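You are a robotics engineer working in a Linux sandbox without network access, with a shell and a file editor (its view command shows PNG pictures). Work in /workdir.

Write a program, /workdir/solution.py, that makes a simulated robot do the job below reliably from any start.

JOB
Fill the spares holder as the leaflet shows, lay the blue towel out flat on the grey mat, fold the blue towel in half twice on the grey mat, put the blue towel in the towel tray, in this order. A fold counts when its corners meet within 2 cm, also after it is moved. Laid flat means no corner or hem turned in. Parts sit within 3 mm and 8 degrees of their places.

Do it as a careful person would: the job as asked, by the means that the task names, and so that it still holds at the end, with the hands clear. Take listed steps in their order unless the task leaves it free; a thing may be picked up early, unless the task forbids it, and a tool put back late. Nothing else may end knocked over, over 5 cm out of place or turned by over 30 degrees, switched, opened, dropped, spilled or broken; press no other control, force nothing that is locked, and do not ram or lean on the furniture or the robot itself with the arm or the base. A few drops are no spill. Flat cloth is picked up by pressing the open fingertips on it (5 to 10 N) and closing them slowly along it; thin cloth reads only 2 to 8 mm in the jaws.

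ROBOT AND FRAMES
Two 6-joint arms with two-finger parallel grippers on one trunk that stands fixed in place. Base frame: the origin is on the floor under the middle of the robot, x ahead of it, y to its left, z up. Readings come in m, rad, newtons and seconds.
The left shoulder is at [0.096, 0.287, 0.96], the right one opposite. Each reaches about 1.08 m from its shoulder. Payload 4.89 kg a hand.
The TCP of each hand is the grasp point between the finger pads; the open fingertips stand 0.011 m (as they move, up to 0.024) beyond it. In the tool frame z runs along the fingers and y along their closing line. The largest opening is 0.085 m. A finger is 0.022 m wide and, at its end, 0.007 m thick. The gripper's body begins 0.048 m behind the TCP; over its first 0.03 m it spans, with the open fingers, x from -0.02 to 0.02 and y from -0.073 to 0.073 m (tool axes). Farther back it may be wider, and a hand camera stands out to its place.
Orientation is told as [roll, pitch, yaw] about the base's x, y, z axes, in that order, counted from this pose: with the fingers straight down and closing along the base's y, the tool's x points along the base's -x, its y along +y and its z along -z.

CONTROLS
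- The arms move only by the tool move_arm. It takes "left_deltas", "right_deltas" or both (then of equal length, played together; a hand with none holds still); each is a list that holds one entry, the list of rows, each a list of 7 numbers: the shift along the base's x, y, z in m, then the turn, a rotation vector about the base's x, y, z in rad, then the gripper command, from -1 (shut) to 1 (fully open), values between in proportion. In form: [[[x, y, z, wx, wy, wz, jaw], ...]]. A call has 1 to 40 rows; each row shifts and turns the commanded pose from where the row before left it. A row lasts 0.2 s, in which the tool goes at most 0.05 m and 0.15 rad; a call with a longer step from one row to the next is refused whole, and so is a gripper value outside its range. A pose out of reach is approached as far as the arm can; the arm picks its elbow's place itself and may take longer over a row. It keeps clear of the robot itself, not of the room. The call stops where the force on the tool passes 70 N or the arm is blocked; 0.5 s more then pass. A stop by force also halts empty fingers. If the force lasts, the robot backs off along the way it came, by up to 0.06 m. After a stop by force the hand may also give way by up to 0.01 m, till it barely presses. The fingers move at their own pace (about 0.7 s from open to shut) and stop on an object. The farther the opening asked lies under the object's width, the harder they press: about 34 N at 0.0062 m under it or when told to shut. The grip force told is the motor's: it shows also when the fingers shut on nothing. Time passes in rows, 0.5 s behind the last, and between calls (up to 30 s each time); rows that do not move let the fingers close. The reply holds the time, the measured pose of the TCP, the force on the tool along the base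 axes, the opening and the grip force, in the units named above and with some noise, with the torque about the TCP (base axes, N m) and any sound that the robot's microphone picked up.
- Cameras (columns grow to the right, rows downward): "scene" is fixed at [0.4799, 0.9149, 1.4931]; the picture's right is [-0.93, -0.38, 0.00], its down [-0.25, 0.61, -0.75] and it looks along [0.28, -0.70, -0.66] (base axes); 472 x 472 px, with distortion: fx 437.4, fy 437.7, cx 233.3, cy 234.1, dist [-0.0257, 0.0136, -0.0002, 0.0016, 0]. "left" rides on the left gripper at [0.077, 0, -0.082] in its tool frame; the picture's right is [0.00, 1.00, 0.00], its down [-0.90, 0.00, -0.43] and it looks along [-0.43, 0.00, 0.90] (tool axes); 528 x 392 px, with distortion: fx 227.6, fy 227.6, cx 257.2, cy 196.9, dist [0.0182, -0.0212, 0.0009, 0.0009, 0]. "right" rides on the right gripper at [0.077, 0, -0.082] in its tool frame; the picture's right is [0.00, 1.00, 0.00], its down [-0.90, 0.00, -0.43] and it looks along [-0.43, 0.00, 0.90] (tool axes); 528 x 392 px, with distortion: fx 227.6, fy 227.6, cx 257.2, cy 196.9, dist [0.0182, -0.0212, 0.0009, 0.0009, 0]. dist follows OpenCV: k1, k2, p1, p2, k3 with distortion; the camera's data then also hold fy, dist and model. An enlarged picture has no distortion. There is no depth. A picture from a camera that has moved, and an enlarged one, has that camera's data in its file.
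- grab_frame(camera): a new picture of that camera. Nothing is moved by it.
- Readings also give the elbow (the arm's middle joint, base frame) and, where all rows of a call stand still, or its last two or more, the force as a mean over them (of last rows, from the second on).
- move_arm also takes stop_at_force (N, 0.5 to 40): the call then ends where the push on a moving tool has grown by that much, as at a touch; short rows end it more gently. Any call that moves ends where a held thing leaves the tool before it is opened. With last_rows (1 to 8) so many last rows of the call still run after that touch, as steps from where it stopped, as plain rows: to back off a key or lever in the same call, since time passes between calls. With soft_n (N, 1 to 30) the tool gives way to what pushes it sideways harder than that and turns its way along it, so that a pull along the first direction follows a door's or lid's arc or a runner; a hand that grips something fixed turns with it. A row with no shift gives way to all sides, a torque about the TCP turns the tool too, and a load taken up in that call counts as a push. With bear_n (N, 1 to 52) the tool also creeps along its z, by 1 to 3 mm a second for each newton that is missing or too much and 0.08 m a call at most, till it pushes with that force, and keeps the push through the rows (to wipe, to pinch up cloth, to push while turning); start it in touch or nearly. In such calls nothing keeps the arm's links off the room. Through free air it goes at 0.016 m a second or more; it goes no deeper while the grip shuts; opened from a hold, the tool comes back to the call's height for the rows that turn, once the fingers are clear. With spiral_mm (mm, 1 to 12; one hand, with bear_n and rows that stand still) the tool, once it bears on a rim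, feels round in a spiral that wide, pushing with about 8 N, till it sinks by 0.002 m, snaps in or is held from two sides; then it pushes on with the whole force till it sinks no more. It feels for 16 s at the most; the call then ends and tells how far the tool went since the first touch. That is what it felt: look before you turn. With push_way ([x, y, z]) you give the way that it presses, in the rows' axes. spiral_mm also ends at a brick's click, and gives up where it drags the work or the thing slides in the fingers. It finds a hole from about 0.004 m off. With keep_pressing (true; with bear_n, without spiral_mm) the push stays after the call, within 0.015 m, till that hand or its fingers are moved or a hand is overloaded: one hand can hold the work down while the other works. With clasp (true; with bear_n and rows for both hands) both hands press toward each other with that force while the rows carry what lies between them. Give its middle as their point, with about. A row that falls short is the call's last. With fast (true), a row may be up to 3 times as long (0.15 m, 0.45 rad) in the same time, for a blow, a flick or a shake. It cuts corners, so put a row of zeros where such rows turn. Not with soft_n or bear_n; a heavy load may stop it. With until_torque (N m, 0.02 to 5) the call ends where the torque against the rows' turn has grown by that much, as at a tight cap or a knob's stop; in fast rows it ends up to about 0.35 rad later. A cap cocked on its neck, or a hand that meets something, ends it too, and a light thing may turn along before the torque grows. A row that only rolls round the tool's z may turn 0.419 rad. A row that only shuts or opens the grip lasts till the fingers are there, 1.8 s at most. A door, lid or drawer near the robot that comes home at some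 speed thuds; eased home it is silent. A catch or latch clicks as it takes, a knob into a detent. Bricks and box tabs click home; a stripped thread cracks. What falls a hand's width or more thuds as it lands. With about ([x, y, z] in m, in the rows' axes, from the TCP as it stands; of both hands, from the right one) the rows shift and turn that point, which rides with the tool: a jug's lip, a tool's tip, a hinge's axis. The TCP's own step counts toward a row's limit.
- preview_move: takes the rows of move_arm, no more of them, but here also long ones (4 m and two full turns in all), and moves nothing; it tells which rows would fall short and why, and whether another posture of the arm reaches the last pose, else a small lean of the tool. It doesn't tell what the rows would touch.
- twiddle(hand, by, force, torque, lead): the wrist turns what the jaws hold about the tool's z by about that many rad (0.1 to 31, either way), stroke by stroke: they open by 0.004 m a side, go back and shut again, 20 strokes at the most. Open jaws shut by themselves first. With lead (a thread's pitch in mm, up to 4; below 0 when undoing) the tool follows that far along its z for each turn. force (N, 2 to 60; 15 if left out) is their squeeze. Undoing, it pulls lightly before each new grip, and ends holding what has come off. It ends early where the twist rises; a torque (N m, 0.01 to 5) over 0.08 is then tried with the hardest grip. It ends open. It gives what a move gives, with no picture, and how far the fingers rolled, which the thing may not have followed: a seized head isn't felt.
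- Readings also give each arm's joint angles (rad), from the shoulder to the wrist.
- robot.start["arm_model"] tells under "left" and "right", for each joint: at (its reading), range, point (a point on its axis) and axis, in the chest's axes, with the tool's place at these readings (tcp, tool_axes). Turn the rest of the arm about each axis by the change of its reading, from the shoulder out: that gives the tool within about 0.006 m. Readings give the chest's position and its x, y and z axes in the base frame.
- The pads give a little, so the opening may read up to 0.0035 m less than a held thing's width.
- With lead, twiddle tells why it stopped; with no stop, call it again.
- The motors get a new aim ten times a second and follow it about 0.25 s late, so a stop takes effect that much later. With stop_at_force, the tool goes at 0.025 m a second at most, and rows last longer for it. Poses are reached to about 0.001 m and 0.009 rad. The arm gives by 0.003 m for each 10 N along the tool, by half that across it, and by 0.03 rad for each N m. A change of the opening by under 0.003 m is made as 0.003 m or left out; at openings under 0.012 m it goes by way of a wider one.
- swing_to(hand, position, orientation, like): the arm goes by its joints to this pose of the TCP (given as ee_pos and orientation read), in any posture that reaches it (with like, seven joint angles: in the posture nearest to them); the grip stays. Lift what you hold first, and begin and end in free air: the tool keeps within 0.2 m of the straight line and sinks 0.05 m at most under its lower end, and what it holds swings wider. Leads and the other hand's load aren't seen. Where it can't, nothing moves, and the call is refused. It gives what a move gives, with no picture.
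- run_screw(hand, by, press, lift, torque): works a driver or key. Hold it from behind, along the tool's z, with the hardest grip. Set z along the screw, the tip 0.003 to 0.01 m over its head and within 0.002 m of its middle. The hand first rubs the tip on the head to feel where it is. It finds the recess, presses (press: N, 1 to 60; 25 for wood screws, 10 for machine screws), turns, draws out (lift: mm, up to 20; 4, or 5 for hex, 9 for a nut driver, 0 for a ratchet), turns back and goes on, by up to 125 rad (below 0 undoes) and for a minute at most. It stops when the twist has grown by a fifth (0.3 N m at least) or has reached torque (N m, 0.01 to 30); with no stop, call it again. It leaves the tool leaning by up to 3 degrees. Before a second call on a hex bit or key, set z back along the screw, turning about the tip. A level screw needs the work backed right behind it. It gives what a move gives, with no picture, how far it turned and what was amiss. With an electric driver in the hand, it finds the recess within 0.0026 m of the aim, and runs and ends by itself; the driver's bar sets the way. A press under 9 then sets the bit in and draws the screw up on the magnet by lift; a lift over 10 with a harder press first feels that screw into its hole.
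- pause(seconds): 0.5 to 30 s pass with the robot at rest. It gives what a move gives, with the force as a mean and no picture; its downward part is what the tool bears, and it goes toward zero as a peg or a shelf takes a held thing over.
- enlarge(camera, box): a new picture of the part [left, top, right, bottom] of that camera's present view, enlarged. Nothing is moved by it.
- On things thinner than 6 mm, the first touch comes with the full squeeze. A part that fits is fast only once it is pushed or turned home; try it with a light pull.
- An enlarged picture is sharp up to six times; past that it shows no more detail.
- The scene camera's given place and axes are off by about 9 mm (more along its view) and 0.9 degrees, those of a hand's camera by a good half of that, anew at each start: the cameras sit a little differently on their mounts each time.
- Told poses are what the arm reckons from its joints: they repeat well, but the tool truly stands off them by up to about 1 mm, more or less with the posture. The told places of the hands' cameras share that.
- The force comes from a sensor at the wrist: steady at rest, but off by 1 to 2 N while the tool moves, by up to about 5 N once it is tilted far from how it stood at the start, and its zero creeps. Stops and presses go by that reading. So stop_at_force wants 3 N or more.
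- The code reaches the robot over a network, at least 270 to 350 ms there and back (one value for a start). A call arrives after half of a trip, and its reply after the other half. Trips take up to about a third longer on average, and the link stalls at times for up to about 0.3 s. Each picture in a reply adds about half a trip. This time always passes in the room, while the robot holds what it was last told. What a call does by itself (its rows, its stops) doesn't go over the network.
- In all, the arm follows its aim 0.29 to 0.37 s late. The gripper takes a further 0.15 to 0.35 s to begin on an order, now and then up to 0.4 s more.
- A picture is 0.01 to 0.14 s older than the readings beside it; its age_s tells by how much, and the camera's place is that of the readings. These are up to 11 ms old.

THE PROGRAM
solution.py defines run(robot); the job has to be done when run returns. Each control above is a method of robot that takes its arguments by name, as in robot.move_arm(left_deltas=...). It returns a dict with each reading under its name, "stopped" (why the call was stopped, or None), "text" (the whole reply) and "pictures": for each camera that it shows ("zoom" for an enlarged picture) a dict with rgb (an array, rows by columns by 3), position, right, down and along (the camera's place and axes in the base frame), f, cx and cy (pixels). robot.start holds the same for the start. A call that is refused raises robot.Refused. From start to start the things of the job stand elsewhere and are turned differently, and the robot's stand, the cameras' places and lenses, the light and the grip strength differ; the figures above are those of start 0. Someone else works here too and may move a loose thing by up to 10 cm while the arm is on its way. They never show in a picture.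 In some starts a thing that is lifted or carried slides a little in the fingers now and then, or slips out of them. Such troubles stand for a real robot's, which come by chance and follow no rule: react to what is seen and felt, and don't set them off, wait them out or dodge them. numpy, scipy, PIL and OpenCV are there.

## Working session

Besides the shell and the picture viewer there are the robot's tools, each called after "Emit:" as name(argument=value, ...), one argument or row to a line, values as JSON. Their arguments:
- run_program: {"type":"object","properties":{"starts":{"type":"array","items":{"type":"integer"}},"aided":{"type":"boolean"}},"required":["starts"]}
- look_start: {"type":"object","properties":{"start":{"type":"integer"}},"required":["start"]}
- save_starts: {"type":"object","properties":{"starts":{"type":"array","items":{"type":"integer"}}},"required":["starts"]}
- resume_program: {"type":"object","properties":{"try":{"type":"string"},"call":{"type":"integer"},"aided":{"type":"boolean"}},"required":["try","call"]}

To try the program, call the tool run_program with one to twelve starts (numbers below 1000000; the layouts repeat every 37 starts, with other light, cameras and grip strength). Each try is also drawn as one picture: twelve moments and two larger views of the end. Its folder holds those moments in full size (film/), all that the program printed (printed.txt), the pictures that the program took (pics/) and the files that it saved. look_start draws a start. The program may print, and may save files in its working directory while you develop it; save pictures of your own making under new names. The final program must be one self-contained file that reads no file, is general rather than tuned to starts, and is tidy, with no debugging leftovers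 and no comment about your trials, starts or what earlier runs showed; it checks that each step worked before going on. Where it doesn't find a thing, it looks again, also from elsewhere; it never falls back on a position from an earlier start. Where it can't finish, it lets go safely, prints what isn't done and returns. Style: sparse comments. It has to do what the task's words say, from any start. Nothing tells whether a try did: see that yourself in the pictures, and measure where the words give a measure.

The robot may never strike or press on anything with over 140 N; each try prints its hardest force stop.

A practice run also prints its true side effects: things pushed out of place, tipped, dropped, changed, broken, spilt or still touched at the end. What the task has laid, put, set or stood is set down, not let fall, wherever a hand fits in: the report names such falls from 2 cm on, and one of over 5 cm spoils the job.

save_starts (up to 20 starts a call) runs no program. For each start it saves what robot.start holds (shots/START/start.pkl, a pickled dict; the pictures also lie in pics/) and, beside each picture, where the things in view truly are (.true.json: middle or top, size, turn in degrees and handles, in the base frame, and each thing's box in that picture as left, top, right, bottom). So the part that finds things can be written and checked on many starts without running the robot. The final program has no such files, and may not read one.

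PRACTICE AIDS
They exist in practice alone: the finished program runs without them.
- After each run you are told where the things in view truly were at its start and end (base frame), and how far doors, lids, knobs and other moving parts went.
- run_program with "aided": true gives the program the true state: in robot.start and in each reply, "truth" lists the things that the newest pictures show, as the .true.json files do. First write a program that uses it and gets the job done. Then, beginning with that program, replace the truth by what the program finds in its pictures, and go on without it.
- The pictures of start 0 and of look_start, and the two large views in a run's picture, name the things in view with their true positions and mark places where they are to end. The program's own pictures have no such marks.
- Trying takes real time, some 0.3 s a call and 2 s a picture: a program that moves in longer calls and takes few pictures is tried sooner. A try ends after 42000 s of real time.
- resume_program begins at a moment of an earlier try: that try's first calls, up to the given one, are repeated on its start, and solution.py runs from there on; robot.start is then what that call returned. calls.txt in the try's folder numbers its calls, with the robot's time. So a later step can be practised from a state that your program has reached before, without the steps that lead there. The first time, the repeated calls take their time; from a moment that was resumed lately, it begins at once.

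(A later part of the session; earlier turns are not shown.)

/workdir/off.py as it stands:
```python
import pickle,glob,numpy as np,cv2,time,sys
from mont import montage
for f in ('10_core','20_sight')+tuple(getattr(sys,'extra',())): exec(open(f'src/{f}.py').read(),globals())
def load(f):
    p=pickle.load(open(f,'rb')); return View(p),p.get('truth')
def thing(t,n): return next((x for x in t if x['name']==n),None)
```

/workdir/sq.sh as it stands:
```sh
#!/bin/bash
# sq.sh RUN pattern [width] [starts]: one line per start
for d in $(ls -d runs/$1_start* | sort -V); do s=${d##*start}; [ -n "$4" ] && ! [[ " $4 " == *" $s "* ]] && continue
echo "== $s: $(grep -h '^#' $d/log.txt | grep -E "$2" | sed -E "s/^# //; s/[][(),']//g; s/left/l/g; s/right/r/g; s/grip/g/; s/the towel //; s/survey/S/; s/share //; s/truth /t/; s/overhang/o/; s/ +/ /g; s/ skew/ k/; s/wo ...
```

```bash
cd /workdir && cat src/50_fold.py src/dev.py exp/c26.py exp/e27.py exp/which.py
```

```text
ASLANT = -np.pi / 4


class Folding(Spreading):
    """Folds the flat towel twice and brings it to the tray."""

    def pinch(self, grips):
        """Pinch up a ridge at each place, along its yaw."""
        for width in (PINCH + 0.006, PINCH + 0.016):
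            spots = {h: self.touching(h, xy, self.mat_z, yaw, width) for h, (xy, yaw) in grips.items() if h not in self.holding}
            if spots:
                self.close_on(spots, width, {h: np.zeros(2) for h in spots})
        if set(grips) - self.holding:
            raise Trouble("the towel would not be pinched")

    def first_fold(self, shape, overhang, release):
        """Lift the towel by its middle line, so that the halves fall together, and lay it down aslant.

        Its nearest corner then stands out over the table's edge, where both layers can be taken at once.
        """
        arms, corners = self.arms, shape.named(shape.hem_crossings())
        ends = {h: (corners["near", h] + corners["far", h]) / 2 for h in HANDS}
        line = unit(ends["left"] - ends["right"])
        grips = {h: (xy + line * (line @ (shape.nearest(xy) - xy) - SIDE[h] * 0.014), bearing(-SIDE[h] * line)) for h, xy in ends.items()}
        arms.move({h: arms.tips(h, xy, self.mat_z + 0.12, yaw) for h, (xy, yaw) in grips.items()})
        self.pinch(grips)
        span = distance(grips["left"][0], grips["right"][0]) + 0.004
        drop = TOWEL[int(span < 0.27)] / 2 - 0.015
        way = heading(ASLANT)
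        middle = across(way) * (span / 2 + 0.012) + way * drop
        middle = np.array([self.bench.edge - overhang + middle[0], self.mat[1] - 0.015 + (drop - 0.015) / 2 * way[1]])
        goals = {h: middle + SIDE[h] * across(way) * span / 2 for h in HANDS}
        run, high = drop + 0.055, self.mat_z + drop + 0.02
        self.carry({**{h: arms.tips(h, xy + SIDE[h] * line * 0.002, high) for h, (xy, _) in grips.items()}, "step": 0.025},
                   *({h: arms.tips(h, middle - part * run * way + SIDE[h] * across(heading(part * ASLANT)) * span / 2, high, part * ASLANT - SIDE[h] * np.pi / 2)
                      for h in HANDS} for part in (0.33, 0.67, 1)))
        self.note("stage", "hung")
        if release == 2:
            self.lay({h: xy - 0.006 * way for h, xy in goals.items()}, way, run - 0.006, drop, low=0.025)
        else:
            self.lay(goals, way, run, drop, low=0.006)
        self.note("stage", "laid")

        def at(on, height):
            return {**{h: arms.tips(h, xy + on * way, self.mat_z + height, width=0.036) for h, xy in goals.items()}, "step": 0.012}

        if release == 0:
            self.wipe_out({h: way for h in HANDS}, 0.016, self.mat_z + 0.003)
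        else:
            arms.move({h + "_width": 0.036 for h in HANDS})
            self.holding.clear()
            self.note("stage", "opened")
            if release == 1:
                arms.move(at(0.008, 0.016), at(0.04, 0.014), {**at(0.04, 0.004), "rows": 3}, {**at(0.04, 0.07), "step": 0.035})
            else:
                arms.move(at(0.045, 0.02), {**at(0.045, 0.07), "step": 0.035})

    def second_fold(self, shape, rise, depth=0.028):
        """The left hand takes the overhanging corners and the right hand the crease, and they swing that end over."""
        arms = self.arms
        corner, target = shape.tip(np.array([-1.0, 0])), shape.tip(np.array([0, 1.0]))
        crossings = shape.hem_crossings()
        near, far = crossings[np.argmin(crossings[:, 1])], crossings[np.argmax(crossings[:, 0])]
        line, way = unit(far - near), unit(near - corner)
        self.note("overhang", (self.bench.edge - corner[0]) * 1000, np.degrees(bearing(line)), np.degrees(bearing(way)))
        arms.move({"right": self.bench.aside("right")})
        self.clamp({"left": corner[1]})
        held = fingertips(arms.aim["left"])[:2]
        crease, yaw = near - 0.02 * way, bearing(way) + np.pi
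        arms.move({"right": arms.tips("right", crease + 0.05 * way, self.mat_z + 0.12, yaw)})
        self.scoop({"right": (crease, across(way), yaw)}, depth, 2)
        if "right" not in self.holding:
            raise Trouble("the towel's crease would not be picked up")
        starts = {h: fingertips(arms.aim[h])[:2] for h in HANDS}
        inset = distance(held, corner)
        goals = {"left": target + inset * unit(unit(far - target) + unit(corner - target)) - 0.2 * rise * line,
                 "right": far - 0.02 * unit(far - target) - depth * line}
        poses = (((1.0, -0.25), -1.3), ((0.6, -0.55), -0.8), ((0.3, -0.7), -0.4), ((0, -0.8), 0), ((0, -0.8), 0), ((0, -0.8), 0))
        arc = ((0.15, 0.04), (0.35, 0.08), (0.55, 0.085), (0.8, 0.035), (0.92, 0.008), (1, 0))
        for_each = []
        for (part, height), (lean, yaw) in zip(arc, poses):
            xy = {h: starts[h] + part * (goals[h] - starts[h]) for h in HANDS}
            for_each.append({"left": arms.tips("left", xy["left"], self.mat_z + 0.007 + max(height, rise), yaw, np.array(lean)),
                             "right": arms.tips("right", xy["right"], self.mat_z + 0.011 + height), "step": 0.02})
        self.carry(*for_each)
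        self.note("stage", "swung")
        self.wipe_out({"right": line}, depth, self.mat_z + 0.008)
        arms.move({"right": shifted(arms.aim["right"], (0, -0.15), 0.05)}, {"right": self.bench.aside("right")})
        self.note("stage", "right off")
        opened = shifted(arms.aim["left"], (0, -0.005), 0.005)
        arms.move({"left": opened, "left_width": 0.014, "rows": 5}, {"left": shifted(opened, (0, inset + 0.008 + 0.3 * rise), 0.002 - 0.5 * rise), "step": 0.008},
                  {"left": shifted(opened, (-0.02, inset + 0.01 + 0.3 * rise), 0.1)})
        self.holding.clear()

    def find_tray(self):
        grid = Grid(self.mat + [0.12, -0.38], np.array([0.26, 0.3]), 0.002)
        for offset in ((-0.02, -0.33), (0.02, -0.42), (-0.08, -0.25)):
            view = self.look_from("right", offset, 0.3)
            middle, score = find_rectangle([view], grid, self.table_z + TRAY_RIM, TRAY)
            self.note("tray", middle, score)
            if score > 0.4:
                return middle, view
        raise Trouble("the tray was not found")

    def to_tray(self, shape, tray, depth=0.04):
        """Draw the folded towel by its closed corner over the rim, so that it keeps its shape."""
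        arms, closed = self.arms, shape.tip(np.array([0, -1.0]))
        into = shape.inward(closed, 0.08)
        edges = self.look_at_tips({"right": (closed, into, bearing(into) - np.pi / 2)})
        self.scoop(edges, depth, 4)
        if "right" not in self.holding:
            raise Trouble("the folded towel would not be picked up")
        start, behind = edges["right"][0] + into * depth, unit([-1, 1])
        goal = tray - behind * (np.hypot(*TOWEL) / 4 - 0.02 - depth)
        way, length = unit(goal - start), distance(goal, start)
        yaw, turn = arms.aim["right"][3], wrap(bearing(behind) - bearing(into))
        path = ((length - 0.06, 0.05, 0.4), (0.22, 0.075, 0.8), (0.12, 0.065, 1), (0.03, 0.03, 1), (0, 0.02, 1))
        self.carry(*({"right": arms.tips("right", goal - way * min(back, length), self.table_z + height, yaw + part * turn), "step": 0.025}
                     for back, height, part in path))
        self.wipe_out({"right": -behind}, depth - 0.008, self.table_z + 0.013)


import time, pickle, json
class Spy:
    def __init__(s, robot):
        s._r = robot; s.start = robot.start; s.Refused = robot.Refused; s.n = 0; s.t0 = time.time()
        s.f = open('log.txt', 'w'); s.truth = robot.start.get('truth', [])
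    def log(s, *a):
        print(*a, file=s.f); s.f.flush()
    def thing(s, name):
        for t in s.truth:
            if t['name'] == name: return t
    def __getattr__(s, name):
        fn = getattr(s._r, name)
        def call(**kw):
            s.n += 1
            try: r = fn(**kw)
            except s.Refused as e:
                s.log(s.n, name, 'REFUSED', e); raise
            s.truth = r.get('truth', s.truth)
            msg = f"{s.n} {name} wall {time.time()-s.t0:.0f}"
            if 't' in r:
                msg += f" t {r['t']}"
                for h in ('left', 'right'):
                    if h + '_deltas' in kw or name == 'pause':
                        msg += f" | {h[0]} {r[h+'_ee_pos']} F {r[h+'_ft_force']} w {r[h+'_gripper_width']}"
                msg += ' ' + str({k: v for k, v in kw.items() if 'deltas' not in k} or '')
                extra = [l for l in r['text'].split('\n') if not l.startswith(('t:', 'left_', 'right_', 'chest', 'left joints', 'right joints'))]
                if r['stopped']: msg += ' STOP ' + r['stopped'][:200]
                elif extra: msg += ' TEXT ' + ' / '.join(extra)[:200]
            t = s.thing('blue towel')
            if t and 'truth' in r and r.get('pictures'): msg += f" towel {t['own_corners']} open {t['lies_open']} top {t['top_z']}"
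            s.log(msg)
            for cam, p in r.get('pictures', {}).items():
                pickle.dump(dict(p, truth=r.get('truth')), open(f'p{s.n:03d}_{kw.get("camera")}_{cam}.pkl', 'wb'))
            return r
        return call
def dump(name, img, marks=(), grid=None):
    img = np.ascontiguousarray(img).copy()
    if img.ndim == 2: img = np.dstack([img.astype(np.uint8) * 255] * 3)
    for k, m in enumerate(marks):
        c = tuple(int(v) for v in (grid.pixel(m) if grid else m))
        cv2.circle(img, c, 4, (255, 0, 0), 1); cv2.putText(img, str(k), (c[0] + 5, c[1]), 0, 0.45, (255, 255, 0))
    cv2.imwrite(f'd_{name}.png', img[..., ::-1])
def dev_note(self, kind, *a):
    r = self.arms.robot
    t = r.thing('blue towel')
    if kind == 'survey':
        s = a[0]; q = s.quad(); img = s.image.copy()
        cv2.polylines(img, [np.int32([s.grid.pixel(h[0]) for h in s.hems()])], True, (0, 255, 0), 1)
        c0 = int(np.clip(s.grid.pixel(s.middle)[0] - 260, 0, img.shape[1] - 520))
        for k, m in enumerate(t['own_corners'] if t else []):
            c = tuple(np.int32(s.grid.pixel(m))); cv2.circle(img, c, 4, (255, 0, 0), 1); cv2.putText(img, str(k), (c[0] + 5, c[1]), 0, 0.5, (255, 255, 0))
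        dump(f'{r.n:03d}', img[80:, c0:c0 + 520])
        msg = f'# survey {r.n} share {s.share:.3f} truth {t and t["lies_open"]}'
        if s.share > 0.8:
            ideal = s.hem_crossings(); k = np.argmax(ideal @ [1, 1]); ideal = np.roll(ideal, -k, 0)
            for p, tip in zip(ideal, np.roll(q, -k, 0)):
                c = min(np.array(t['own_corners']), key=lambda c: distance(c[:2], p)) if t else np.array([*p, 0.744])
                msg += ' | %.0f/%.0f z%.0f' % ((tip - p) @ unit(ideal.mean(0) - p) * 1000, distance(c[:2], p) * 1000, (c[2] - .744) * 1000)
            msg += f' {np.round(np.linalg.norm(ideal - np.roll(ideal, 1, 0), axis=1) * 1000).astype(int)} skew {(distance(*ideal[::2]) - distance(*ideal[1::2])) * 1000:.0f} mid {np.round((q.mean(0) - self.mat) * 1000).astype(int)} {"FLAT" * bool(s.is_flat())}'
        r.log(msg)
    elif kind == 'peek':
        for h in a[0]: self.arms.look_at(h, fingertips(self.arms.aim[h]) - [0, 0, 0.01], 130)
    elif kind == 'stage':
        self.arms.look_at('left', fingertips(self.arms.aim['left']) - [0, 0, 0.01], 130); t = r.thing('blue towel')
        c = np.array(t['own_corners']) if t else np.zeros((4, 3)); c = c[np.argsort(-c[:, 1])] if a[0] in ('hung',) else c
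        if a[0] == 'hung': self.order = np.argsort(-np.array(t['own_corners'])[:, 1]) if t else range(4)
        else: c = c[getattr(self, 'order', np.arange(4))]
        M = np.array([[.707, -.707, 0], [.707, .707, 0], [0, 0, 1]])
        r.log('# stage', a[0], r.n, *[np.round(M @ d * 1000).astype(int) for d in ((c[0] - c[1], c[2] - c[3]) if a[0] in ('hung', 'laid', 'opened', 'fold1') else c - [*c[:2, :2].mean(0), self.mat_z])])
    elif kind == 'result':
        c = np.array(t['own_corners']) if t else np.zeros((4, 3)); ref = a[1]
        r.log('# result', a[0], r.n, 'gaps', sorted(int(round(distance(p, q) * 1000)) for p, q in itertools.combinations(c, 2)), [np.round((p - [*min(ref, key=lambda x: distance(x, p[:2])), self.mat_z]) * 1000).astype(int).tolist() for p in c])
    else:
        extra = []
        if kind == 'tip' and t: extra = ['true', np.round(min((np.array(c)[:2] - a[1] for c in t['own_corners']), key=np.linalg.norm) * 1000)]
        if kind == 'tray' and r.thing('towel tray'): extra = ['true', np.round((np.array(r.thing('towel tray').get('top', r.thing('towel tray').get('centre')))[:2] - a[0]) * 1000)]
        r.log('#', kind, r.n, *[np.round(v, 4 if np.max(np.abs(v)) < 1.3 else 1) if isinstance(v, (float, np.floating, np.ndarray)) else v for v in a], *extra)
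TowelWork.note = dev_note
def log_bench(B):
    A = B.arms
    A.robot.log('# mounts', {h: np.round(m, 5).tolist() for h, m in A.mount.items()}, 'grey', {h: g.tolist() for h, g in B.grey.items()}, 'mat', B.mat.tolist())
def resume(robot, run):
    import re
    spy = Spy(robot); st = dict(robot.start)
    if 'chest position' not in st or 'left_gripper_width' not in st:
        st.update(robot.pause(seconds=0.5))
    st.setdefault('arm_model', {'left': {'point': [[0.06, 0.42, 0]]}, 'right': {'point': [[0.06, -0.42, 0]]}})
    spy.start = st
    mounts, grey, mat = [eval(x) for x in re.match(r'# mounts (.*) grey (.*) mat (.*)', run).groups()]
    A = Arms(spy); A.mount = {h: np.array(m) for h, m in mounts.items()}
    B = Bench.__new__(Bench); B.arms = A; B.set_height(0.74); B.mat = np.array(mat); B.grey = grey; B.edge = mat[0] - 0.225
    return A, B
NAMES = {'wide torch cup': 'wide cup', 'gas lens': 'gas lens', 'small torch cup': 'small cup', 'torch back cap': 'back cap'}
def parts_note(self, kind, *a):
    r = self.arms.robot; T = [t for t in r.truth if t['name'] in NAMES]
    def err(name, xy):
        d = [np.array(t['centre'][:2]) - xy[:2] for t in T if NAMES[t['name']] == name]
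        return np.round(min(d, key=np.linalg.norm) * 1000, 1).tolist() if d else None
    if kind == 'parts':
        r.log('# parts', r.n, [(p.kind.name[0], round(float(p.score), 2), 'up' if p.axis[2] > .5 else 'LYING', (lambda e: e if e is None or np.hypot(*e) > 4 else '')(err(p.kind.name, middle_of(p)))) for p in a[0]], np.round(self.middle - self.bench.mat, 4), np.round(self.turn, 4))
    else:
        r.log('#', kind, r.n, *[np.round(v, 4 if abs(np.max(v)) < 1 else 2) if isinstance(v, (float, np.floating, np.ndarray)) else v for v in a], *(['err', err(a[0], a[1])] if kind == 'pick' else []))
HolderWork.note = parts_note
def box(F, shape):
    F.arms.robot.log('# box', np.round(sorted(cv2.minAreaRect(shape.outline.astype(np.float32) * 1000)[1])), round(shape.share, 3))
def inspect(F, hand, tip):
    A = F.arms
    A.move({OTHER[hand]: F.bench.aside(OTHER[hand]), hand: A.tips(hand, tip + [0.03, 0], F.mat_z + 0.12, 0.0), hand + '_width': FULL_OPEN})
    A.look_at(hand, np.append(tip, F.mat_z), 130); F.note('inspect')
def folds(A, B, shape, release, rise, stage=1):
    F = Folding(A, B)
    try:
        if stage <= 1: F.first_fold(shape, 0.024, release); F.note('stage', 'fold1')
        if stage <= 2:
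            shape = F.survey(x=-0.22); ref = [shape.tip(np.array(w)) for w in ([-1., 0], [0, 1.])]; F.note('result', 'fold1', ref); box(F, shape)
            F.second_fold(shape, rise); F.note('stage', 'fold2')
        tray, view = F.find_tray()
        shape = F.survey(y=0.0); ref = [shape.tip(np.array([0, 1.]))]; F.note('result', 'fold2', ref); box(F, shape)
        inspect(F, 'right', ref[0] + [0, -0.02])
        F.to_tray(shape, tray)
        F.survey(x=-0.02, y=-0.33); F.note('result', 'tray', [tray])
        inspect(F, 'right', tray + [-0.04, 0.05])
    except Trouble as e:
        print(e); A.robot.log('# trouble folds', e); F.set_down()
def run(robot):
    s = which(robot)
    robot = Spy(robot); A = Arms(robot); B = Bench(A); log_bench(B)
    try:
        try: HolderWork(A, B).fill()
        except Trouble as e: robot.log('# trouble holder', e)
        k = [1,2,3,4,5,6,7,16,17,18,20,21].index(s)
        release, rise = (1, 2, 0, 1, 2, 1)[k % 6], (0, 0.02)[k // 3 % 2]
        robot.log('# variant', s, release, rise)
        folds(A, B, Spreading(A, B).lay_flat(5), release, rise)
    except Trouble as e: print(e); robot.log('# trouble end', e)
def which(robot):
    st = robot.start
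    return {58785520: 0, 68535540: 1, 53186903: 2, 63956615: 3, 60516146: 4, 61395431: 5, 68675489: 6, 52286013: 7, 67845263: 8, 69296733: 9, 54106864: 10, 65305335: 11, 54126465: 12, 60126070: 13, 56866174: 14, 54785473: 15, 36735453: 16, 54135524: 17, 60905342: 18, 59056079: 19, 56775142: 20, 62595450: 21, 61665994: 22, 67397226: 23, 63146639: 24, 54015910: 25, 58236363: 26, 55585792: 27, 66565884: 28, 58846232: 29, 59175317: 30, 63415546: 31, 35335572: 32, 37936737: 33, 59007042: 34, 67286249: 35, 61286290: 36}.get(int(round(st['left_ee_pos'][0]*1e4))*10000+int(round(st['right_ee_pos'][0]*1e4)), -1)
```

```bash
cd /workdir && ./sq.sh 031 'variant|stage (laid|opened|fold1)|result|box' 900 | sed -E 's/stage //g'
```

```text
== 1: variant 1 1 0;laid 213 0 1 4 -1 7 2;opened 215 0 1 4 -3 7 3;fold1 217 0 1 4 -3 7 3;fold1 219 4 8 268 270 275 277 1 0 -12 -4 0 1 -3 1 5 4 7 -9;box 161. 284. 0.518;fold2 240 3 3 5 5 6 6 -2 0 7 -4 -1 1 -3 -1 4 -7 -2 6;box 138. 164. 0.249;tray 253 3 4 5 7 8 10 -56 80 9 -61 86 2 -58 86 5 -56 82 7;
== 2: variant 2 2 0;laid 277 -4 11 11 -29 19 -21;opened 279 -3 10 12 -29 19 -21;fold1 281 -3 10 12 -29 19 -21;fold1 283 16 41 294 305 314 324 8 -32 1 1 2 -20 -8 -4 13 -13 -13 1;box 150. 336. 0.533;fold2 304 3 19 20 26 28 29 11 -23 11 -6 0 9 -4 -2 7 -14 -17 1;box 158. 169. 0.285;tray 317 1 25 27 30 30 39 -1 90 10 -28 103 12 -28 102 11 -38 81 1;
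== 3: variant 3 0 0;laid 205 -1 4 1 -4 8 8;fold1 208 -1 4 1 -4 8 8;fold1 210 4 12 266 270 274 278 1 2 -14 -4 0 1 -2 3 2 4 10 -6;box 162. 285. 0.523;fold2 231 6 10 11 15 15 16 -7 -5 16 -5 -2 1 -1 2 3 -13 -6 8;box 139. 169. 0.252;tray 244 6 8 9 9 10 14 -46 106 20 -52 112 22 -47 112 28 -51 105 16;
== 4: variant 4 1 0.02;laid 240 0 1 2 -2 1 4;opened 242 0 1 2 -2 1 4;fold1 244 0 1 2 -2 1 4;fold1 246 2 5 315 315 316 317 -2 2 1 -1 3 3 -2 2 2 -1 0 -2;box 143. 328. 0.527;fold2 267 2 2 7 8 9 10 -2 -7 1 -2 -7 3 -3 2 4 -3 0 5;box 147. 162. 0.266;tray 280 2 5 6 7 8 9 -49 80 1 -48 82 2 -53 83 4 -53 76 6;
== 5: variant 5 2 0.02;laid 254 -5 -1 1 -8 2 9;opened 256 -4 -1 1 -8 2 8;fold1 258 -4 -1 1 -8 2 8;fold1 260 5 11 268 270 271 272 4 -4 -17 3 0 1 -1 2 2 0 3 -9;box 163. 289. 0.524;fold2 281 3 9 9 11 11 12 1 -2 10 0 -9 1 -1 -7 3 -6 1 2;box 140. 169. 0.259;tray 294 5 8 14 16 18 21 -54 106 18 -66 108 1 -62 109 4 -61 110 18;
== 6: variant 6 1 0.02;laid 232 5 2 1 -6 4 9;opened 234 5 2 1 -6 4 9;fold1 236 5 2 1 -6 4 9;fold1 238 5 12 268 270 272 274 3 -5 -19 -6 3 1 -1 1 2 1 2 -10;box 162. 285. 0.518;fold2 259 5 8 12 13 16 18 0 -5 18 -5 -4 1 0 -6 2 -5 -2 13;box 141. 166. 0.25;tray 272 6 8 8 10 16 18 -63 65 17 -72 70 2 -66 71 3 -67 67 10;
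== 7: variant 7 1 0;laid 221 7 6 2 -11 4 11;opened 223 7 6 1 -11 4 11;fold1 225 7 6 1 -11 4 11;fold1 227 9 16 265 270 270 275 5 -9 -19 -16 2 1 -7 1 2 0 2 -8;box 162. 288. 0.518;fold2 248 8 12 14 18 25 29 2 -3 23 -17 -1 1 -9 1 1 -5 -1 14;box 145. 168. 0.25;tray 261 10 11 11 20 21 31 -44 103 20 -68 106 1 -57 107 4 -51 106 12;
== 16: variant 16 2 0;laid 221 -6 1 2 -5 6 1;opened 223 -6 1 3 -5 6 1;fold1 225 -6 1 3 -5 6 1;fold1 227 7 8 269 271 275 277 0 1 -9 -2 -7 6 -5 -2 9 1 9 -8;box 164. 290. 0.53;fold2 248 2 8 146 148 151 153 104 -109 7 -2 -1 5 -2 1 6 105 -101 6;box 148. 265. 0.312;tray 261 9 10 199 202 206 210 78 83 3 -100 194 1 -92 200 1 74 91 1;
== 17: variant 17 0 0;laid 214 2 1 2 0 3 5;fold1 217 2 1 2 0 3 4;fold1 219 3 5 270 271 273 274 1 1 -14 -3 1 1 -1 0 3 3 3 -10;box 161. 285. 0.518;fold2 240 2 4 6 6 10 11 -5 -1 11 -2 -3 1 0 -3 2 -4 -2 7;box 140. 168. 0.251;tray 253 5 5 7 9 11 13 -77 95 13 -76 102 4 -71 103 4 -76 99 10;
== 18: variant 18 1 0.02;
== 20: variant 20 2 0.02;laid 220 -1 1 1 -4 8 5;opened 222 -1 1 2 -4 8 5;fold1 224 -1 1 2 -4 8 5;fold1 226 3 11 267 268 275 277 0 1 -13 -1 -1 1 -1 1 3 3 10 -8;box 162. 286. 0.521;fold2 247 5 9 12 15 16 19 -4 0 6 2 -9 1 3 -13 3 -11 0 1;box 143. 173. 0.26;tray 260 5 7 9 11 11 12 -63 108 13 -65 109 2 -60 106 5 -68 110 13;
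== 21: variant 21 1 0.02;laid 223 1 2 3 4 20 3;opened 225 1 2 3 4 20 1;fold1 227 1 2 3 4 20 1;fold1 229 4 20 258 260 277 279 0 0 -3 -4 -1 1 -2 0 4 17 11 -2;box 161. 287. 0.514;fold2 250 5 12 13 13 13 14 -7 -1 13 -8 -7 1 -5 -10 3 -13 -13 12;box 141. 164. 0.258;tray 263 5 10 11 12 12 13 -53 104 23 -60 104 12 -55 104 13 -55 94 17;
```

```bash
cd /workdir && ./sq.sh 031 'survey|overhang|clamp|turned|ironed|trouble' 1500 | sed -E 's/ [0-9]+ [0-9]+ [0-9]+ [0-9]+ k-?[0-9]+ mid -?[0-9]+ -?[0-9]+//g'
```

```text
== 1: S 137 0.302 t0.28;S 148 0.405 t0.4;S 169 0.599 t0.55;S 186 0.990 t0.98 | 10/4 z1 | -1/2 z10 | 7/5 z10 | 5/16 z21 272 310 270 316 k -3 mid -15 7 ;o 186 -71 -41;S 191 0.997 t0.99 | 9/4 z1 | 1/2 z-2 | 4/3 z-9 | 4/18 z22 276 310 273 314 k 3 mid -80 -16 FLAT;o 191 9 15;g 194 clamp True -0.0019 l .17 1.29 r .17 1.45;turned 202;S 204 1.011 t1.0 | 4/1 z1 | 5/3 z3 | 6/4 z1 | 5/1 z1 274 316 276 317 k -1 mid -31 -23 FLAT;S 219 0.518 t0.51;o 219 26.1 45.2 -43.1;g 223 clamp True .12 l .28 1.45;S 240 0.249 t0.25;S 253 0.259 t0.26;
== 2: T 73 the gas lens slipped from the fingers;S 172 0.246 t0.26;S 183 0.417 t0.41;S 198 0.416 t0.41;S 219 0.533 t0.51;S 239 0.787 t0.74;o 239 -104 -236;S 245 0.855 t0.85 | 8/6 z1 | 22/19 z-11 | -2/7 z1 | 16/72 z2 265 285 292 263 k 31 mid -106 19 ;o 245 12 9;S 250 0.885 t0.87 | 8/7 z1 | 24/20 z-13 | 4/11 z-13 | 25/75 z2 278 291 298 270 k 17 mid -111 23 ;o 250 13 20;g 253 clamp True .11 l .19 1.37 r .79 1.23;turned 266;S 268 1.002 t0.97 | 0/4 z6 | -0/2 z10 | -1/5 z1 | 5/5 z3 313 273 309 274 k -9 mid -37 14 FLAT;S 283 0.533 t0.52;o 283 18.1 46.9 -47.9;g 287 clamp True -0.0001 l .17 1.45;S 304 0.285 t0.27;S 317 0.308 t0.28;
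== 3: S 137 0.275 t0.28;S 148 0.452 t0.46;S 165 0.666 t0.62;S 178 0.999 t0.97 | -8/15 z25 | 1/2 z5 | 2/1 z1 | 31/45 z22 272 313 277 318 k -3 mid -39 0 ;o 178 -39 -28;S 183 1.015 t0.99 | -8/10 z22 | 3/1 z-5 | 4/4 z-10 | 27/44 z22 277 314 277 316 k 1 mid -77 2 ;o 183 13 13;g 186 clamp True -0.0028 l .16 1.33 r .16 1.31;turned 194;S 196 1.020 t1.0 | 4/1 z1 | 5/2 z1 | 8/8 z1 | 2/0 z1 276 320 278 317 k -2 mid -33 -3 FLAT;S 210 0.523 t0.52;o 210 22.2 45.4 -44.3;g 214 clamp True .11 l .23 1.45;S 231 0.252 t0.26;S 244 0.264 t0.27;
== 4: S 137 0.278 t0.24;S 148 0.436 t0.46;S 167 0.373 t0.34;S 183 0.781 t0.77;o 183 -114 -141;S 188 0.990 t0.97 | 3/1 z1 | 6/1 z-10 | 4/4 z0 | 12/11 z1 313 275 306 277 k 3 mid -99 0 ;o 188 15 5;S 193 0.998 t0.98 | 3/1 z1 | 10/5 z-14 | 3/3 z-7 | 13/10 z1 311 277 309 279 k -3 mid -105 1 ;o 193 16 15;g 196 clamp True .38 l .16 1.29 r .16 1.27;turned 205;S 207 1.017 t1.0 | -3/3 z10 | 2/2 z1 | 18/25 z23 | 3/2 z1 318 276 313 276 k -0 mid -36 4 ;ironed 211 r;S 213 1.015 t0.99 | -2/3 z10 | 2/2 z1 | 16/16 z22 | 2/2 z1 319 272 317 276 k 7 mid -48 -15 ;o 213 -42 -39;S 218 1.026 t1.0 | -2/2 z7 | 6/1 z-8 | 19/20 z14 | 3/1 z1 318 277 318 280 k 3 mid -103 -11 ;o 218 16 14;g 221 clamp True .01 l .16 1.29 r .16 1.27;turned 229;S 231 1.024 t1.0 | 4/1 z1 | 3/1 z1 | 1/2 z2 | 9/8 z1 318 276 317 280 k -4 mid -42 -15 FLAT;S 246 0.527 t0.51;o 246 21.9 45.0 -46.6;g 250 clamp True -0.0001 l .24 1.45;S 267 0.266 t0.27;S 280 0.263 t0.25;
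== 5: T 53 the gas lens slipped from the fingers;S 172 0.282 t0.29;S 183 0.357 t0.44;S 204 0.548 t0.5;S 222 0.998 t0.98 | -1/13 z20 | 1/1 z3 | 5/3 z1 | 33/53 z19 277 317 274 322 k -1 mid -28 -1 ;o 222 -56 -36;S 227 1.010 t0.99 | -3/11 z19 | 2/2 z-3 | 9/9 z-13 | 30/52 z19 278 317 275 322 k 3 mid -78 -10 ;o 227 8 10;S 232 1.007 t0.97 | -2/11 z19 | 3/1 z-8 | 11/10 z-17 | 26/51 z19 272 318 276 321 k 0 mid -81 -10 ;o 232 17 12;g 235 clamp True .07 l .2 1.25 r .2 1.37;turned 243;S 245 1.015 t1.0 | 6/1 z1 | 3/2 z2 | 4/5 z1 | 1/2 z5 275 316 277 314 k 4 mid -19 -19 FLAT;S 260 0.524 t0.52;o 260 21.7 44.2 -47.7;g 264 clamp True -0.0006 l .28 1.45;S 281 0.259 t0.26;S 294 0.254 t0.25;
== 6: T 43 the wide cup is not in the fingers;S 152 0.248 t0.24;S 163 0.434 t0.44;S 183 0.603 t0.56;S 200 0.971 t0.96 | 4/18 z18 | -2/2 z4 | 3/2 z1 | 27/49 z19 279 301 271 310 k -1 mid -30 6 ;o 200 -69 -33;S 205 0.993 t0.99 | 9/16 z13 | 0/3 z-2 | 6/6 z-13 | 29/48 z20 278 314 271 314 k 11 mid -88 -15 ;o 205 9 14;S 210 0.995 t0.97 | 9/17 z13 | 3/1 z-5 | 5/5 z-14 | 31/50 z20 277 319 274 314 k 2 mid -90 -16 ;o 210 17 15;g 213 clamp True -0.0007 l .15 1.25 r .15 1.37;turned 221;S 223 1.012 t1.0 | 2/1 z4 | 5/4 z1 | 4/4 z1 | 1/1 z4 276 315 275 315 k 3 mid -23 -26 FLAT;S 238 0.518 t0.52;o 238 24.3 45.6 -45.9;g 242 clamp True .07 l .25 1.45;S 259 0.250 t0.26;S 272 0.259 t0.26;
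== 7: S 137 0.256 t0.27;S 148 0.419 t0.42;S 171 0.602 t0.57;S 189 0.971 t0.96 | 2/20 z19 | 4/3 z7 | 3/2 z1 | 29/43 z23 272 307 278 312 k 3 mid -28 16 ;o 189 -77 -36;S 194 0.998 t0.98 | 5/15 z14 | 6/5 z4 | 8/8 z-14 | 30/44 z23 277 319 280 315 k 3 mid -81 6 ;o 194 2 6;S 199 0.988 t0.97 | 5/16 z13 | 5/4 z3 | 8/9 z-18 | 29/42 z23 275 319 279 309 k 0 mid -91 1 ;o 199 16 10;g 202 clamp True .17 l .21 1.31 r .21 1.29;turned 210;S 212 1.012 t1.0 | 7/1 z2 | 7/6 z1 | 4/6 z1 | 5/5 z7 274 318 277 317 k -4 mid -19 -6 FLAT;S 227 0.518 t0.52;o 227 21.7 45.8 -46.4;g 231 clamp True -0.0002 l .24 1.45;S 248 0.250 t0.26;S 261 0.260 t0.27;
== 16: S 137 0.261 t0.25;S 148 0.423 t0.43;S 170 0.554 t0.5;S 183 0.988 t0.98 | 8/4 z1 | 8/9 z8 | 2/1 z6 | 28/48 z22 277 311 272 310 k 1 mid -30 -5 ;o 183 -66 -40;S 188 0.994 t0.97 | 8/5 z1 | 13/10 z-10 | -1/3 z-4 | 30/50 z22 278 317 273 311 k -2 mid -90 -11 ;o 188 10 15;T 189 stopped in row 36 l hand: the held thing l the tool; the commanded pose is now the measured one;S 193 0.981 t0.97 | 6/3 z1 | 12/6 z-12 | -4/11 z-6 | 25/47 z22 273 314 272 305 k -5 mid -85 -6 ;o 193 10 13;T 194 stopped in row 36 l hand: the held thing l the tool; the commanded pose is now the measured one;S 198 0.981 t0.97 | 7/4 z1 | 13/6 z-12 | -5/11 z-6 | 25/47 z22 273 315 272 305 k -6 mid -85 -6 ;o 198 10 13;g 201 clamp True .2 l .84 1.25 r .19 1.37;turned 210;S 212 1.019 t1.0 | 4/9 z9 | 4/3 z5 | 4/6 z1 | 5/1 z1 277 321 278 314 k 0 mid -21 -20 FLAT;S 227 0.530 t0.52;o 227 23.0 45.2 -45.1;g 231 clamp True .08 l .27 1.45;S 248 0.312 t0.32;S 261 0.278 t0.29;
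== 17: S 138 0.287 t0.27;S 149 0.413 t0.41;S 168 0.533 t0.5;S 186 0.978 t0.96 | 2/17 z19 | 4/4 z7 | 3/1 z3 | 21/46 z19 273 308 278 310 k 0 mid -34 -20 ;o 186 -45 -41;S 191 0.996 t0.98 | 0/15 z18 | 6/7 z1 | 4/2 z-11 | 22/45 z19 276 314 279 309 k 8 mid -87 -20 ;o 191 9 16;g 194 clamp True -0.0005 l .17 1.25 r .2 1.37;turned 203;S 205 1.012 t1.0 | 1/3 z5 | 2/1 z1 | 4/3 z1 | 2/2 z1 275 316 275 313 k 5 mid -26 -23 FLAT;S 219 0.518 t0.52;o 219 24.5 45.4 -45.3;g 223 clamp True .03 l .29 1.45;S 240 0.251 t0.26;S 253 0.252 t0.26;
== 18: S 137 0.286 t0.29;S 148 0.368 t0.41;S 165 0.548 t0.51;S 184 0.994 t0.99 | -1/10 z17 | 1/3 z5 | 2/2 z4 | 30/55 z15 277 310 271 313 k 8 mid -40 7 ;o 184 -35 -36;S 189 0.996 t0.98 | -2/9 z17 | 4/4 z-3 | 2/2 z-7 | 22/48 z16 270 311 276 311 k 15 mid -79 19 ;o 189 10 16;g 192 clamp True .01 l .17 1.39 r .2 1.23;turned 200;S 202 1.014 t1.0 | 10/4 z1 | 4/1 z1 | 5/4 z1 | 2/4 z1 278 318 274 315 k 3 mid -34 13 ;o 202 -34 -36;S 207 1.016 t1.0 | 10/4 z1 | 14/12 z-14 | 7/9 z-9 | 3/2 z1 278 322 278 316 k 1 mid -80 7 ;o 207 5 13;S 212 1.015 t0.98 | 8/3 z1 | 15/13 z-18 | 8/9 z-13 | 4/2 z1 278 321 277 315 k 1 mid -83 10 ;o 212 6 16;S 217 0.995 t0.98 | 7/3 z1 | 13/17 z-28 | 10/11 z-17 | 4/1 z1 277 308 276 317 k 7 mid -86 12 ;o 217 6 16;S 222 0.979 t0.97 | 7/3 z1 | 12/18 z-30 | 12/13 z-23 | 3/2 z1 278 304 276 313 k 9 mid -88 12 ;T 222 noslide;S 229 0.959 t0.97 | 7/3 z1 | 8/12 z-30 | 14/9 z-23 | 3/1 z1 278 297 276 310 k 10 mid -85 13 ;o 229 5 8;S 234 0.961 t0.94 | 8/2 z1 | 11/19 z-32 | 13/15 z-31 | 4/2 z1 280 299 277 304 k 6 mid -89 10 ;o 234 9 7;S 239 0.926 t0.91 | 8/3 z1 | 10/20 z-37 | 16/26 z-42 | 3/2 z1 278 293 277 296 k 6 mid -93 10 ;o 239 9 5;S 244 0.907 t0.88 | 8/3 z1 | 11/20 z-40 | 13/26 z-44 | 3/2 z1 278 289 277 289 k 5 mid -96 9 ;o 244 10 7;S 249 0.886 t0.89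 | 8/3 z1 | 11/21 z-43 | 7/20 z-53 | 3/2 z1 280 286 278 272 k -4 mid -98 8 ;T 249 noslide;S 256 0.871 t0.89 | 7/2 z1 | 8/12 z-43 | 5/17 z-53 | 3/1 z1 279 277 278 266 k -3 mid -95 8 ;o 256 5 2;S 261 0.849 t0.85 | 7/2 z1 | 9/17 z-53 | 
== 20: S 137 0.204 t0.28;S 148 0.392 t0.42;S 171 0.653 t0.61;S 188 0.949 t0.94 | 17/47 z28 | 1/1 z7 | 2/3 z7 | 33/52 z23 270 301 274 315 k -16 mid -33 21 ;o 188 -69 -38;S 193 1.001 t0.98 | 0/9 z10 | 3/4 z1 | 3/1 z1 | 20/46 z23 273 315 274 314 k 9 mid -74 11 ;o 193 7 11;S 198 1.002 t0.98 | 2/8 z9 | 4/3 z-4 | 1/3 z-1 | 22/48 z23 274 318 276 314 k 5 mid -80 8 ;o 198 16 15;g 201 clamp True -0.0002 l .2 1.31 r .2 1.29;turned 209;S 211 1.008 t1.0 | 2/3 z1 | 5/3 z3 | 5/2 z1 | 1/3 z2 275 315 275 315 k -3 mid -21 -2 FLAT;S 226 0.521 t0.52;o 226 24.8 44.9 -44.3;g 230 clamp True -0.0004 l .23 1.45;S 247 0.260 t0.26;S 260 0.251 t0.25;
== 21: S 137 0.257 t0.24;S 148 0.373 t0.43;S 170 0.539 t0.49;S 187 0.925 t0.92 | -8/35 z38 | 1/3 z1 | 2/2 z5 | 22/39 z17 277 264 274 322 k -31 mid -17 27 ;o 187 -83 -39;S 192 0.994 t0.98 | 8/6 z1 | 3/3 z-4 | 3/1 z-4 | 16/35 z16 276 310 273 316 k 2 mid -82 4 ;o 192 8 12;S 197 0.994 t0.98 | 8/5 z1 | 7/4 z-11 | 1/1 z-8 | 16/35 z16 276 313 273 314 k -1 mid -87 0 ;o 197 16 15;g 200 clamp True -0.001 l .19 1.41 r .15 1.39;turned 208;S 210 1.003 t1.0 | -3/2 z8 | 2/3 z3 | 4/5 z1 | 3/1 z3 271 315 274 313 k -3 mid -23 4 FLAT;S 229 0.514 t0.51;o 229 17.0 45.3 -42.4;g 233 clamp True .07 l .23 1.45;S 250 0.258 t0.26;S 263 0.256 t0.26;
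```

```bash
cd /workdir && cp -r src src_v8 && sed -n '/^227 /,/^249 /p' runs/031_start16/log.txt | cut -c1-260; cat pk.py; grep -h '^# inspect' runs/031_start*/log.txt | tr '\n' ' '
```

```text
227 grab_frame wall 1137 towel [[0.572, -0.011, 0.735], [0.765, 0.185, 0.75], [0.762, 0.19, 0.753], [0.573, -0.003, 0.736]] open 0.52 top 0.758
# survey 227 share 0.530 truth 0.52
# result fold1 227 gaps [7, 8, 269, 271, 275, 277] [[0, 1, -9], [-2, -7, 6], [-5, -2, 9], [1, 9, -8]]
# box [164. 290.] 0.53
# overhang 227 23.0 45.2 -45.1
228 move_arm wall 1138 t 581.6 | r [0.58, -0.3104, 1.0386] F [-1.7, 1.7, -1.0] w 0.0851 
229 move_arm wall 1146 t 589.8 | l [0.5681, -0.012, 0.7442] F [0.5, 0.3, 0.3] w 0.0125 
230 move_arm wall 1153 t 592.2 | l [0.573, -0.0125, 0.7447] F [-0.1, 0.4, 0.1] w 0.0125 {'stop_at_force': 3} STOP stopped in row 8 (left hand): the force on the tool changed by as much as was asked; the commanded pose now lies on the row's line, as far along a
231 move_arm wall 1160 t 594.2 | l [0.5712, -0.0112, 0.7449] F [0.2, 0.3, 1.2] w 0.0027 
# grip 231 clamp True 0.0008 [('left', 0.0027, 1.45)]
232 move_arm wall 1177 t 598.6 | r [0.7009, -0.1397, 0.8878] F [-0.7, 0.9, -0.6] w 0.0851 
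233 move_arm wall 1185 t 600.8 | r [0.6683, -0.1024, 0.7711] F [-0.7, 0.8, -0.2] w 0.0429 
234 move_arm wall 1194 t 602.8 | r [0.669, -0.1018, 0.7684] F [-1.6, 0.7, 5.4] w 0.0433 {'bear_n': 6}
235 move_arm wall 1205 t 604.8 | r [0.6827, -0.088, 0.7697] F [-3.5, -1.4, 6.6] w 0.0019 {'bear_n': 6}
236 move_arm wall 1212 t 606.1 | r [0.6817, -0.0875, 0.786] F [-2.2, 1.6, -1.2] w 0.0019 
# grip 236 0.043 [('right', 0.0019, 0.11)]
237 move_arm wall 1248 t 612.9 | l [0.7674, 0.1845, 0.7735] F [3.7, -4.4, 1.9] w 0.0027 | r [0.84, 0.0734, 0.7786] F [-4.5, 5.7, -0.4] w 0.0019 
238 enlarge wall 1251 towel [[0.77, 0.184, 0.774], [0.765, 0.186, 0.751], [0.763, 0.188, 0.754], [0.757, 0.182, 0.77]] open 0.24 top 0.775
# stage swung 238 [-1  0 10] [1 0 7] [-1 -8 26] [ 6  2 30]
239 move_arm wall 1268 t 615.9 | r [0.839, 0.0756, 0.7775] F [-1.7, 3.4, 0.5] w 0.0156 
240 move_arm wall 1284 t 618.5 | r [0.8577, 0.097, 0.8436] F [-10.1, 9.3, -8.8] w 0.016 
241 move_arm wall 1293 t 620.3 | r [0.8624, -0.0497, 0.8966] F [-1.1, 0.4, -0.2] w 0.016  STOP stopped in row 4 (left hand): the held thing left the tool; the commanded pose is now the measured one
242 enlarge wall 1294 towel [[0.871, 0.078, 0.751], [0.765, 0.186, 0.75], [0.765, 0.187, 0.752], [0.872, 0.086, 0.75]] open 0.32 top 0.772
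# stage right off 242 [0 0 8] [0 0 6] [147   5   6] [152  -2   7]
243 move_arm wall 1299 t 624.2 | l [0.7459, 0.2136, 0.8779] F [0.4, 0.8, 0.2] w 0.0141 
244 enlarge wall 1299 towel [[0.871, 0.078, 0.751], [0.765, 0.186, 0.749], [0.765, 0.188, 0.75], [0.872, 0.086, 0.75]] open 0.32 top 0.772
# stage fold2 244 [-1  1  6] [ 1 -1  5] [147   4   6] [152  -2   7]
245 move_arm wall 1302 t 629.2 | l [0.5788, 0.4093, 1.04] F [1.2, 0.3, 0.7] w 0.0141 | r [0.7918, -0.2799, 1.0861] F [-1.2, 0.1, -0.3] w 0.0851 
246 grab_frame wall 1303 towel [[0.871, 0.078, 0.751], [0.765, 0.186, 0.749], [0.765, 0.188, 0.75], [0.872, 0.086, 0.75]] open 0.32 top 0.772
# tray 246 [ 0.97  -0.296] 0.6972 true [ 3. -3.]
247 move_arm wall 1304 t 632.3 | l [0.5786, 0.4097, 1.0399] F [0.5, 0.3, 0.0] w 0.0141 | r [0.673, 0.0499, 1.0853] F [-1.0, 0.2, -0.3] w 0.0851 
248 grab_frame wall 1305 towel [[0.871, 0.078, 0.751], [0.765, 0.186, 0.749], [0.765, 0.188, 0.75], [0.872, 0.086, 0.75]] open 0.32 top 0.772
# survey 248 share 0.312 truth 0.32
# result fold2 248 gaps [2, 8, 146, 148, 151, 153] [[104, -109, 7], [-2, -1, 5], [-2, 1, 6], [105, -101, 6]]
# box [148. 265.] 0.312
249 move_arm wall 1306 t 635.2 | l [0.5786, 0.4096, 1.04] F [0.6, 0.2, -0.3] w 0.0141 | r [0.7914, 0.164, 0.8895] F [-0.6, 1.3, 0.1] w 0.0851 
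"""pk.py cols scale run:first:last ... -> the program's pictures between two calls"""
from off import *
import os
out=[]
for a in sys.argv[3:]:
    run,lo,hi=a.split(':')
    for f in sorted(glob.glob(f'runs/{run[:3]}_start{run[4:]}/p*.pkl')):
        n=int(os.path.basename(f)[1:].split('_')[0])
        if not int(lo)<=n<=int(hi): continue
        v,tr=load(f); im=np.clip(v.rgb.astype(float)*1.35,0,255).astype(np.uint8)
        t=thing(tr or [],'blue towel')
        if t:
            for k,p in enumerate(v.project(np.array(t['own_corners']))):
                if abs(p).max()<3000: cv2.circle(im,tuple(np.int32(p)),5,(255,0,0),1); cv2.putText(im,str(k),tuple(np.int32(p+5)),0,0.5,(255,255,0))
        out.append((cv2.resize(im,(528,392)),run+' '+os.path.basename(f)[1:-4]))
if os.path.exists('view/a.png'): os.remove('view/a.png')
montage([s[0] for s in out],'view/a.png',int(sys.argv[1]),float(sys.argv[2]),[s[1] for s in out])
# inspect 242 # inspect 255 # inspect 250 # inspect 263 # inspect 242 # inspect 255 # inspect 306 # inspect 319 # inspect 249 # inspect 262 # inspect 252 # inspect 265 # inspect 233 # inspect 246 # inspect 269 # inspect 282 # inspect 283 # inspect 296 # inspect 261 # inspect 274 # inspect 250 # inspect 263 
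```

```bash
cd /workdir && a=""; for s in 1 2 3 4 5 6 7 17 20 21; do n=$(grep -h '^# inspect' runs/031_start$s/log.txt | head -1 | cut -d' ' -f3); a="$a 031_$s:$n:$n"; done; python3 pk.py 4 0.72 $a; cp view/a.png view/b.png; a=""; for s in 1 2 3 4 5 6 7 17 20 21; do n=$(grep -h '^# inspect' runs/031_start$s/log.txt | tail -1 | cut -d' ' -f3); a="$a 031_$s:$n:$n"; done; python3 pk.py 4 0.72 $a
```

```text
(no output)
```

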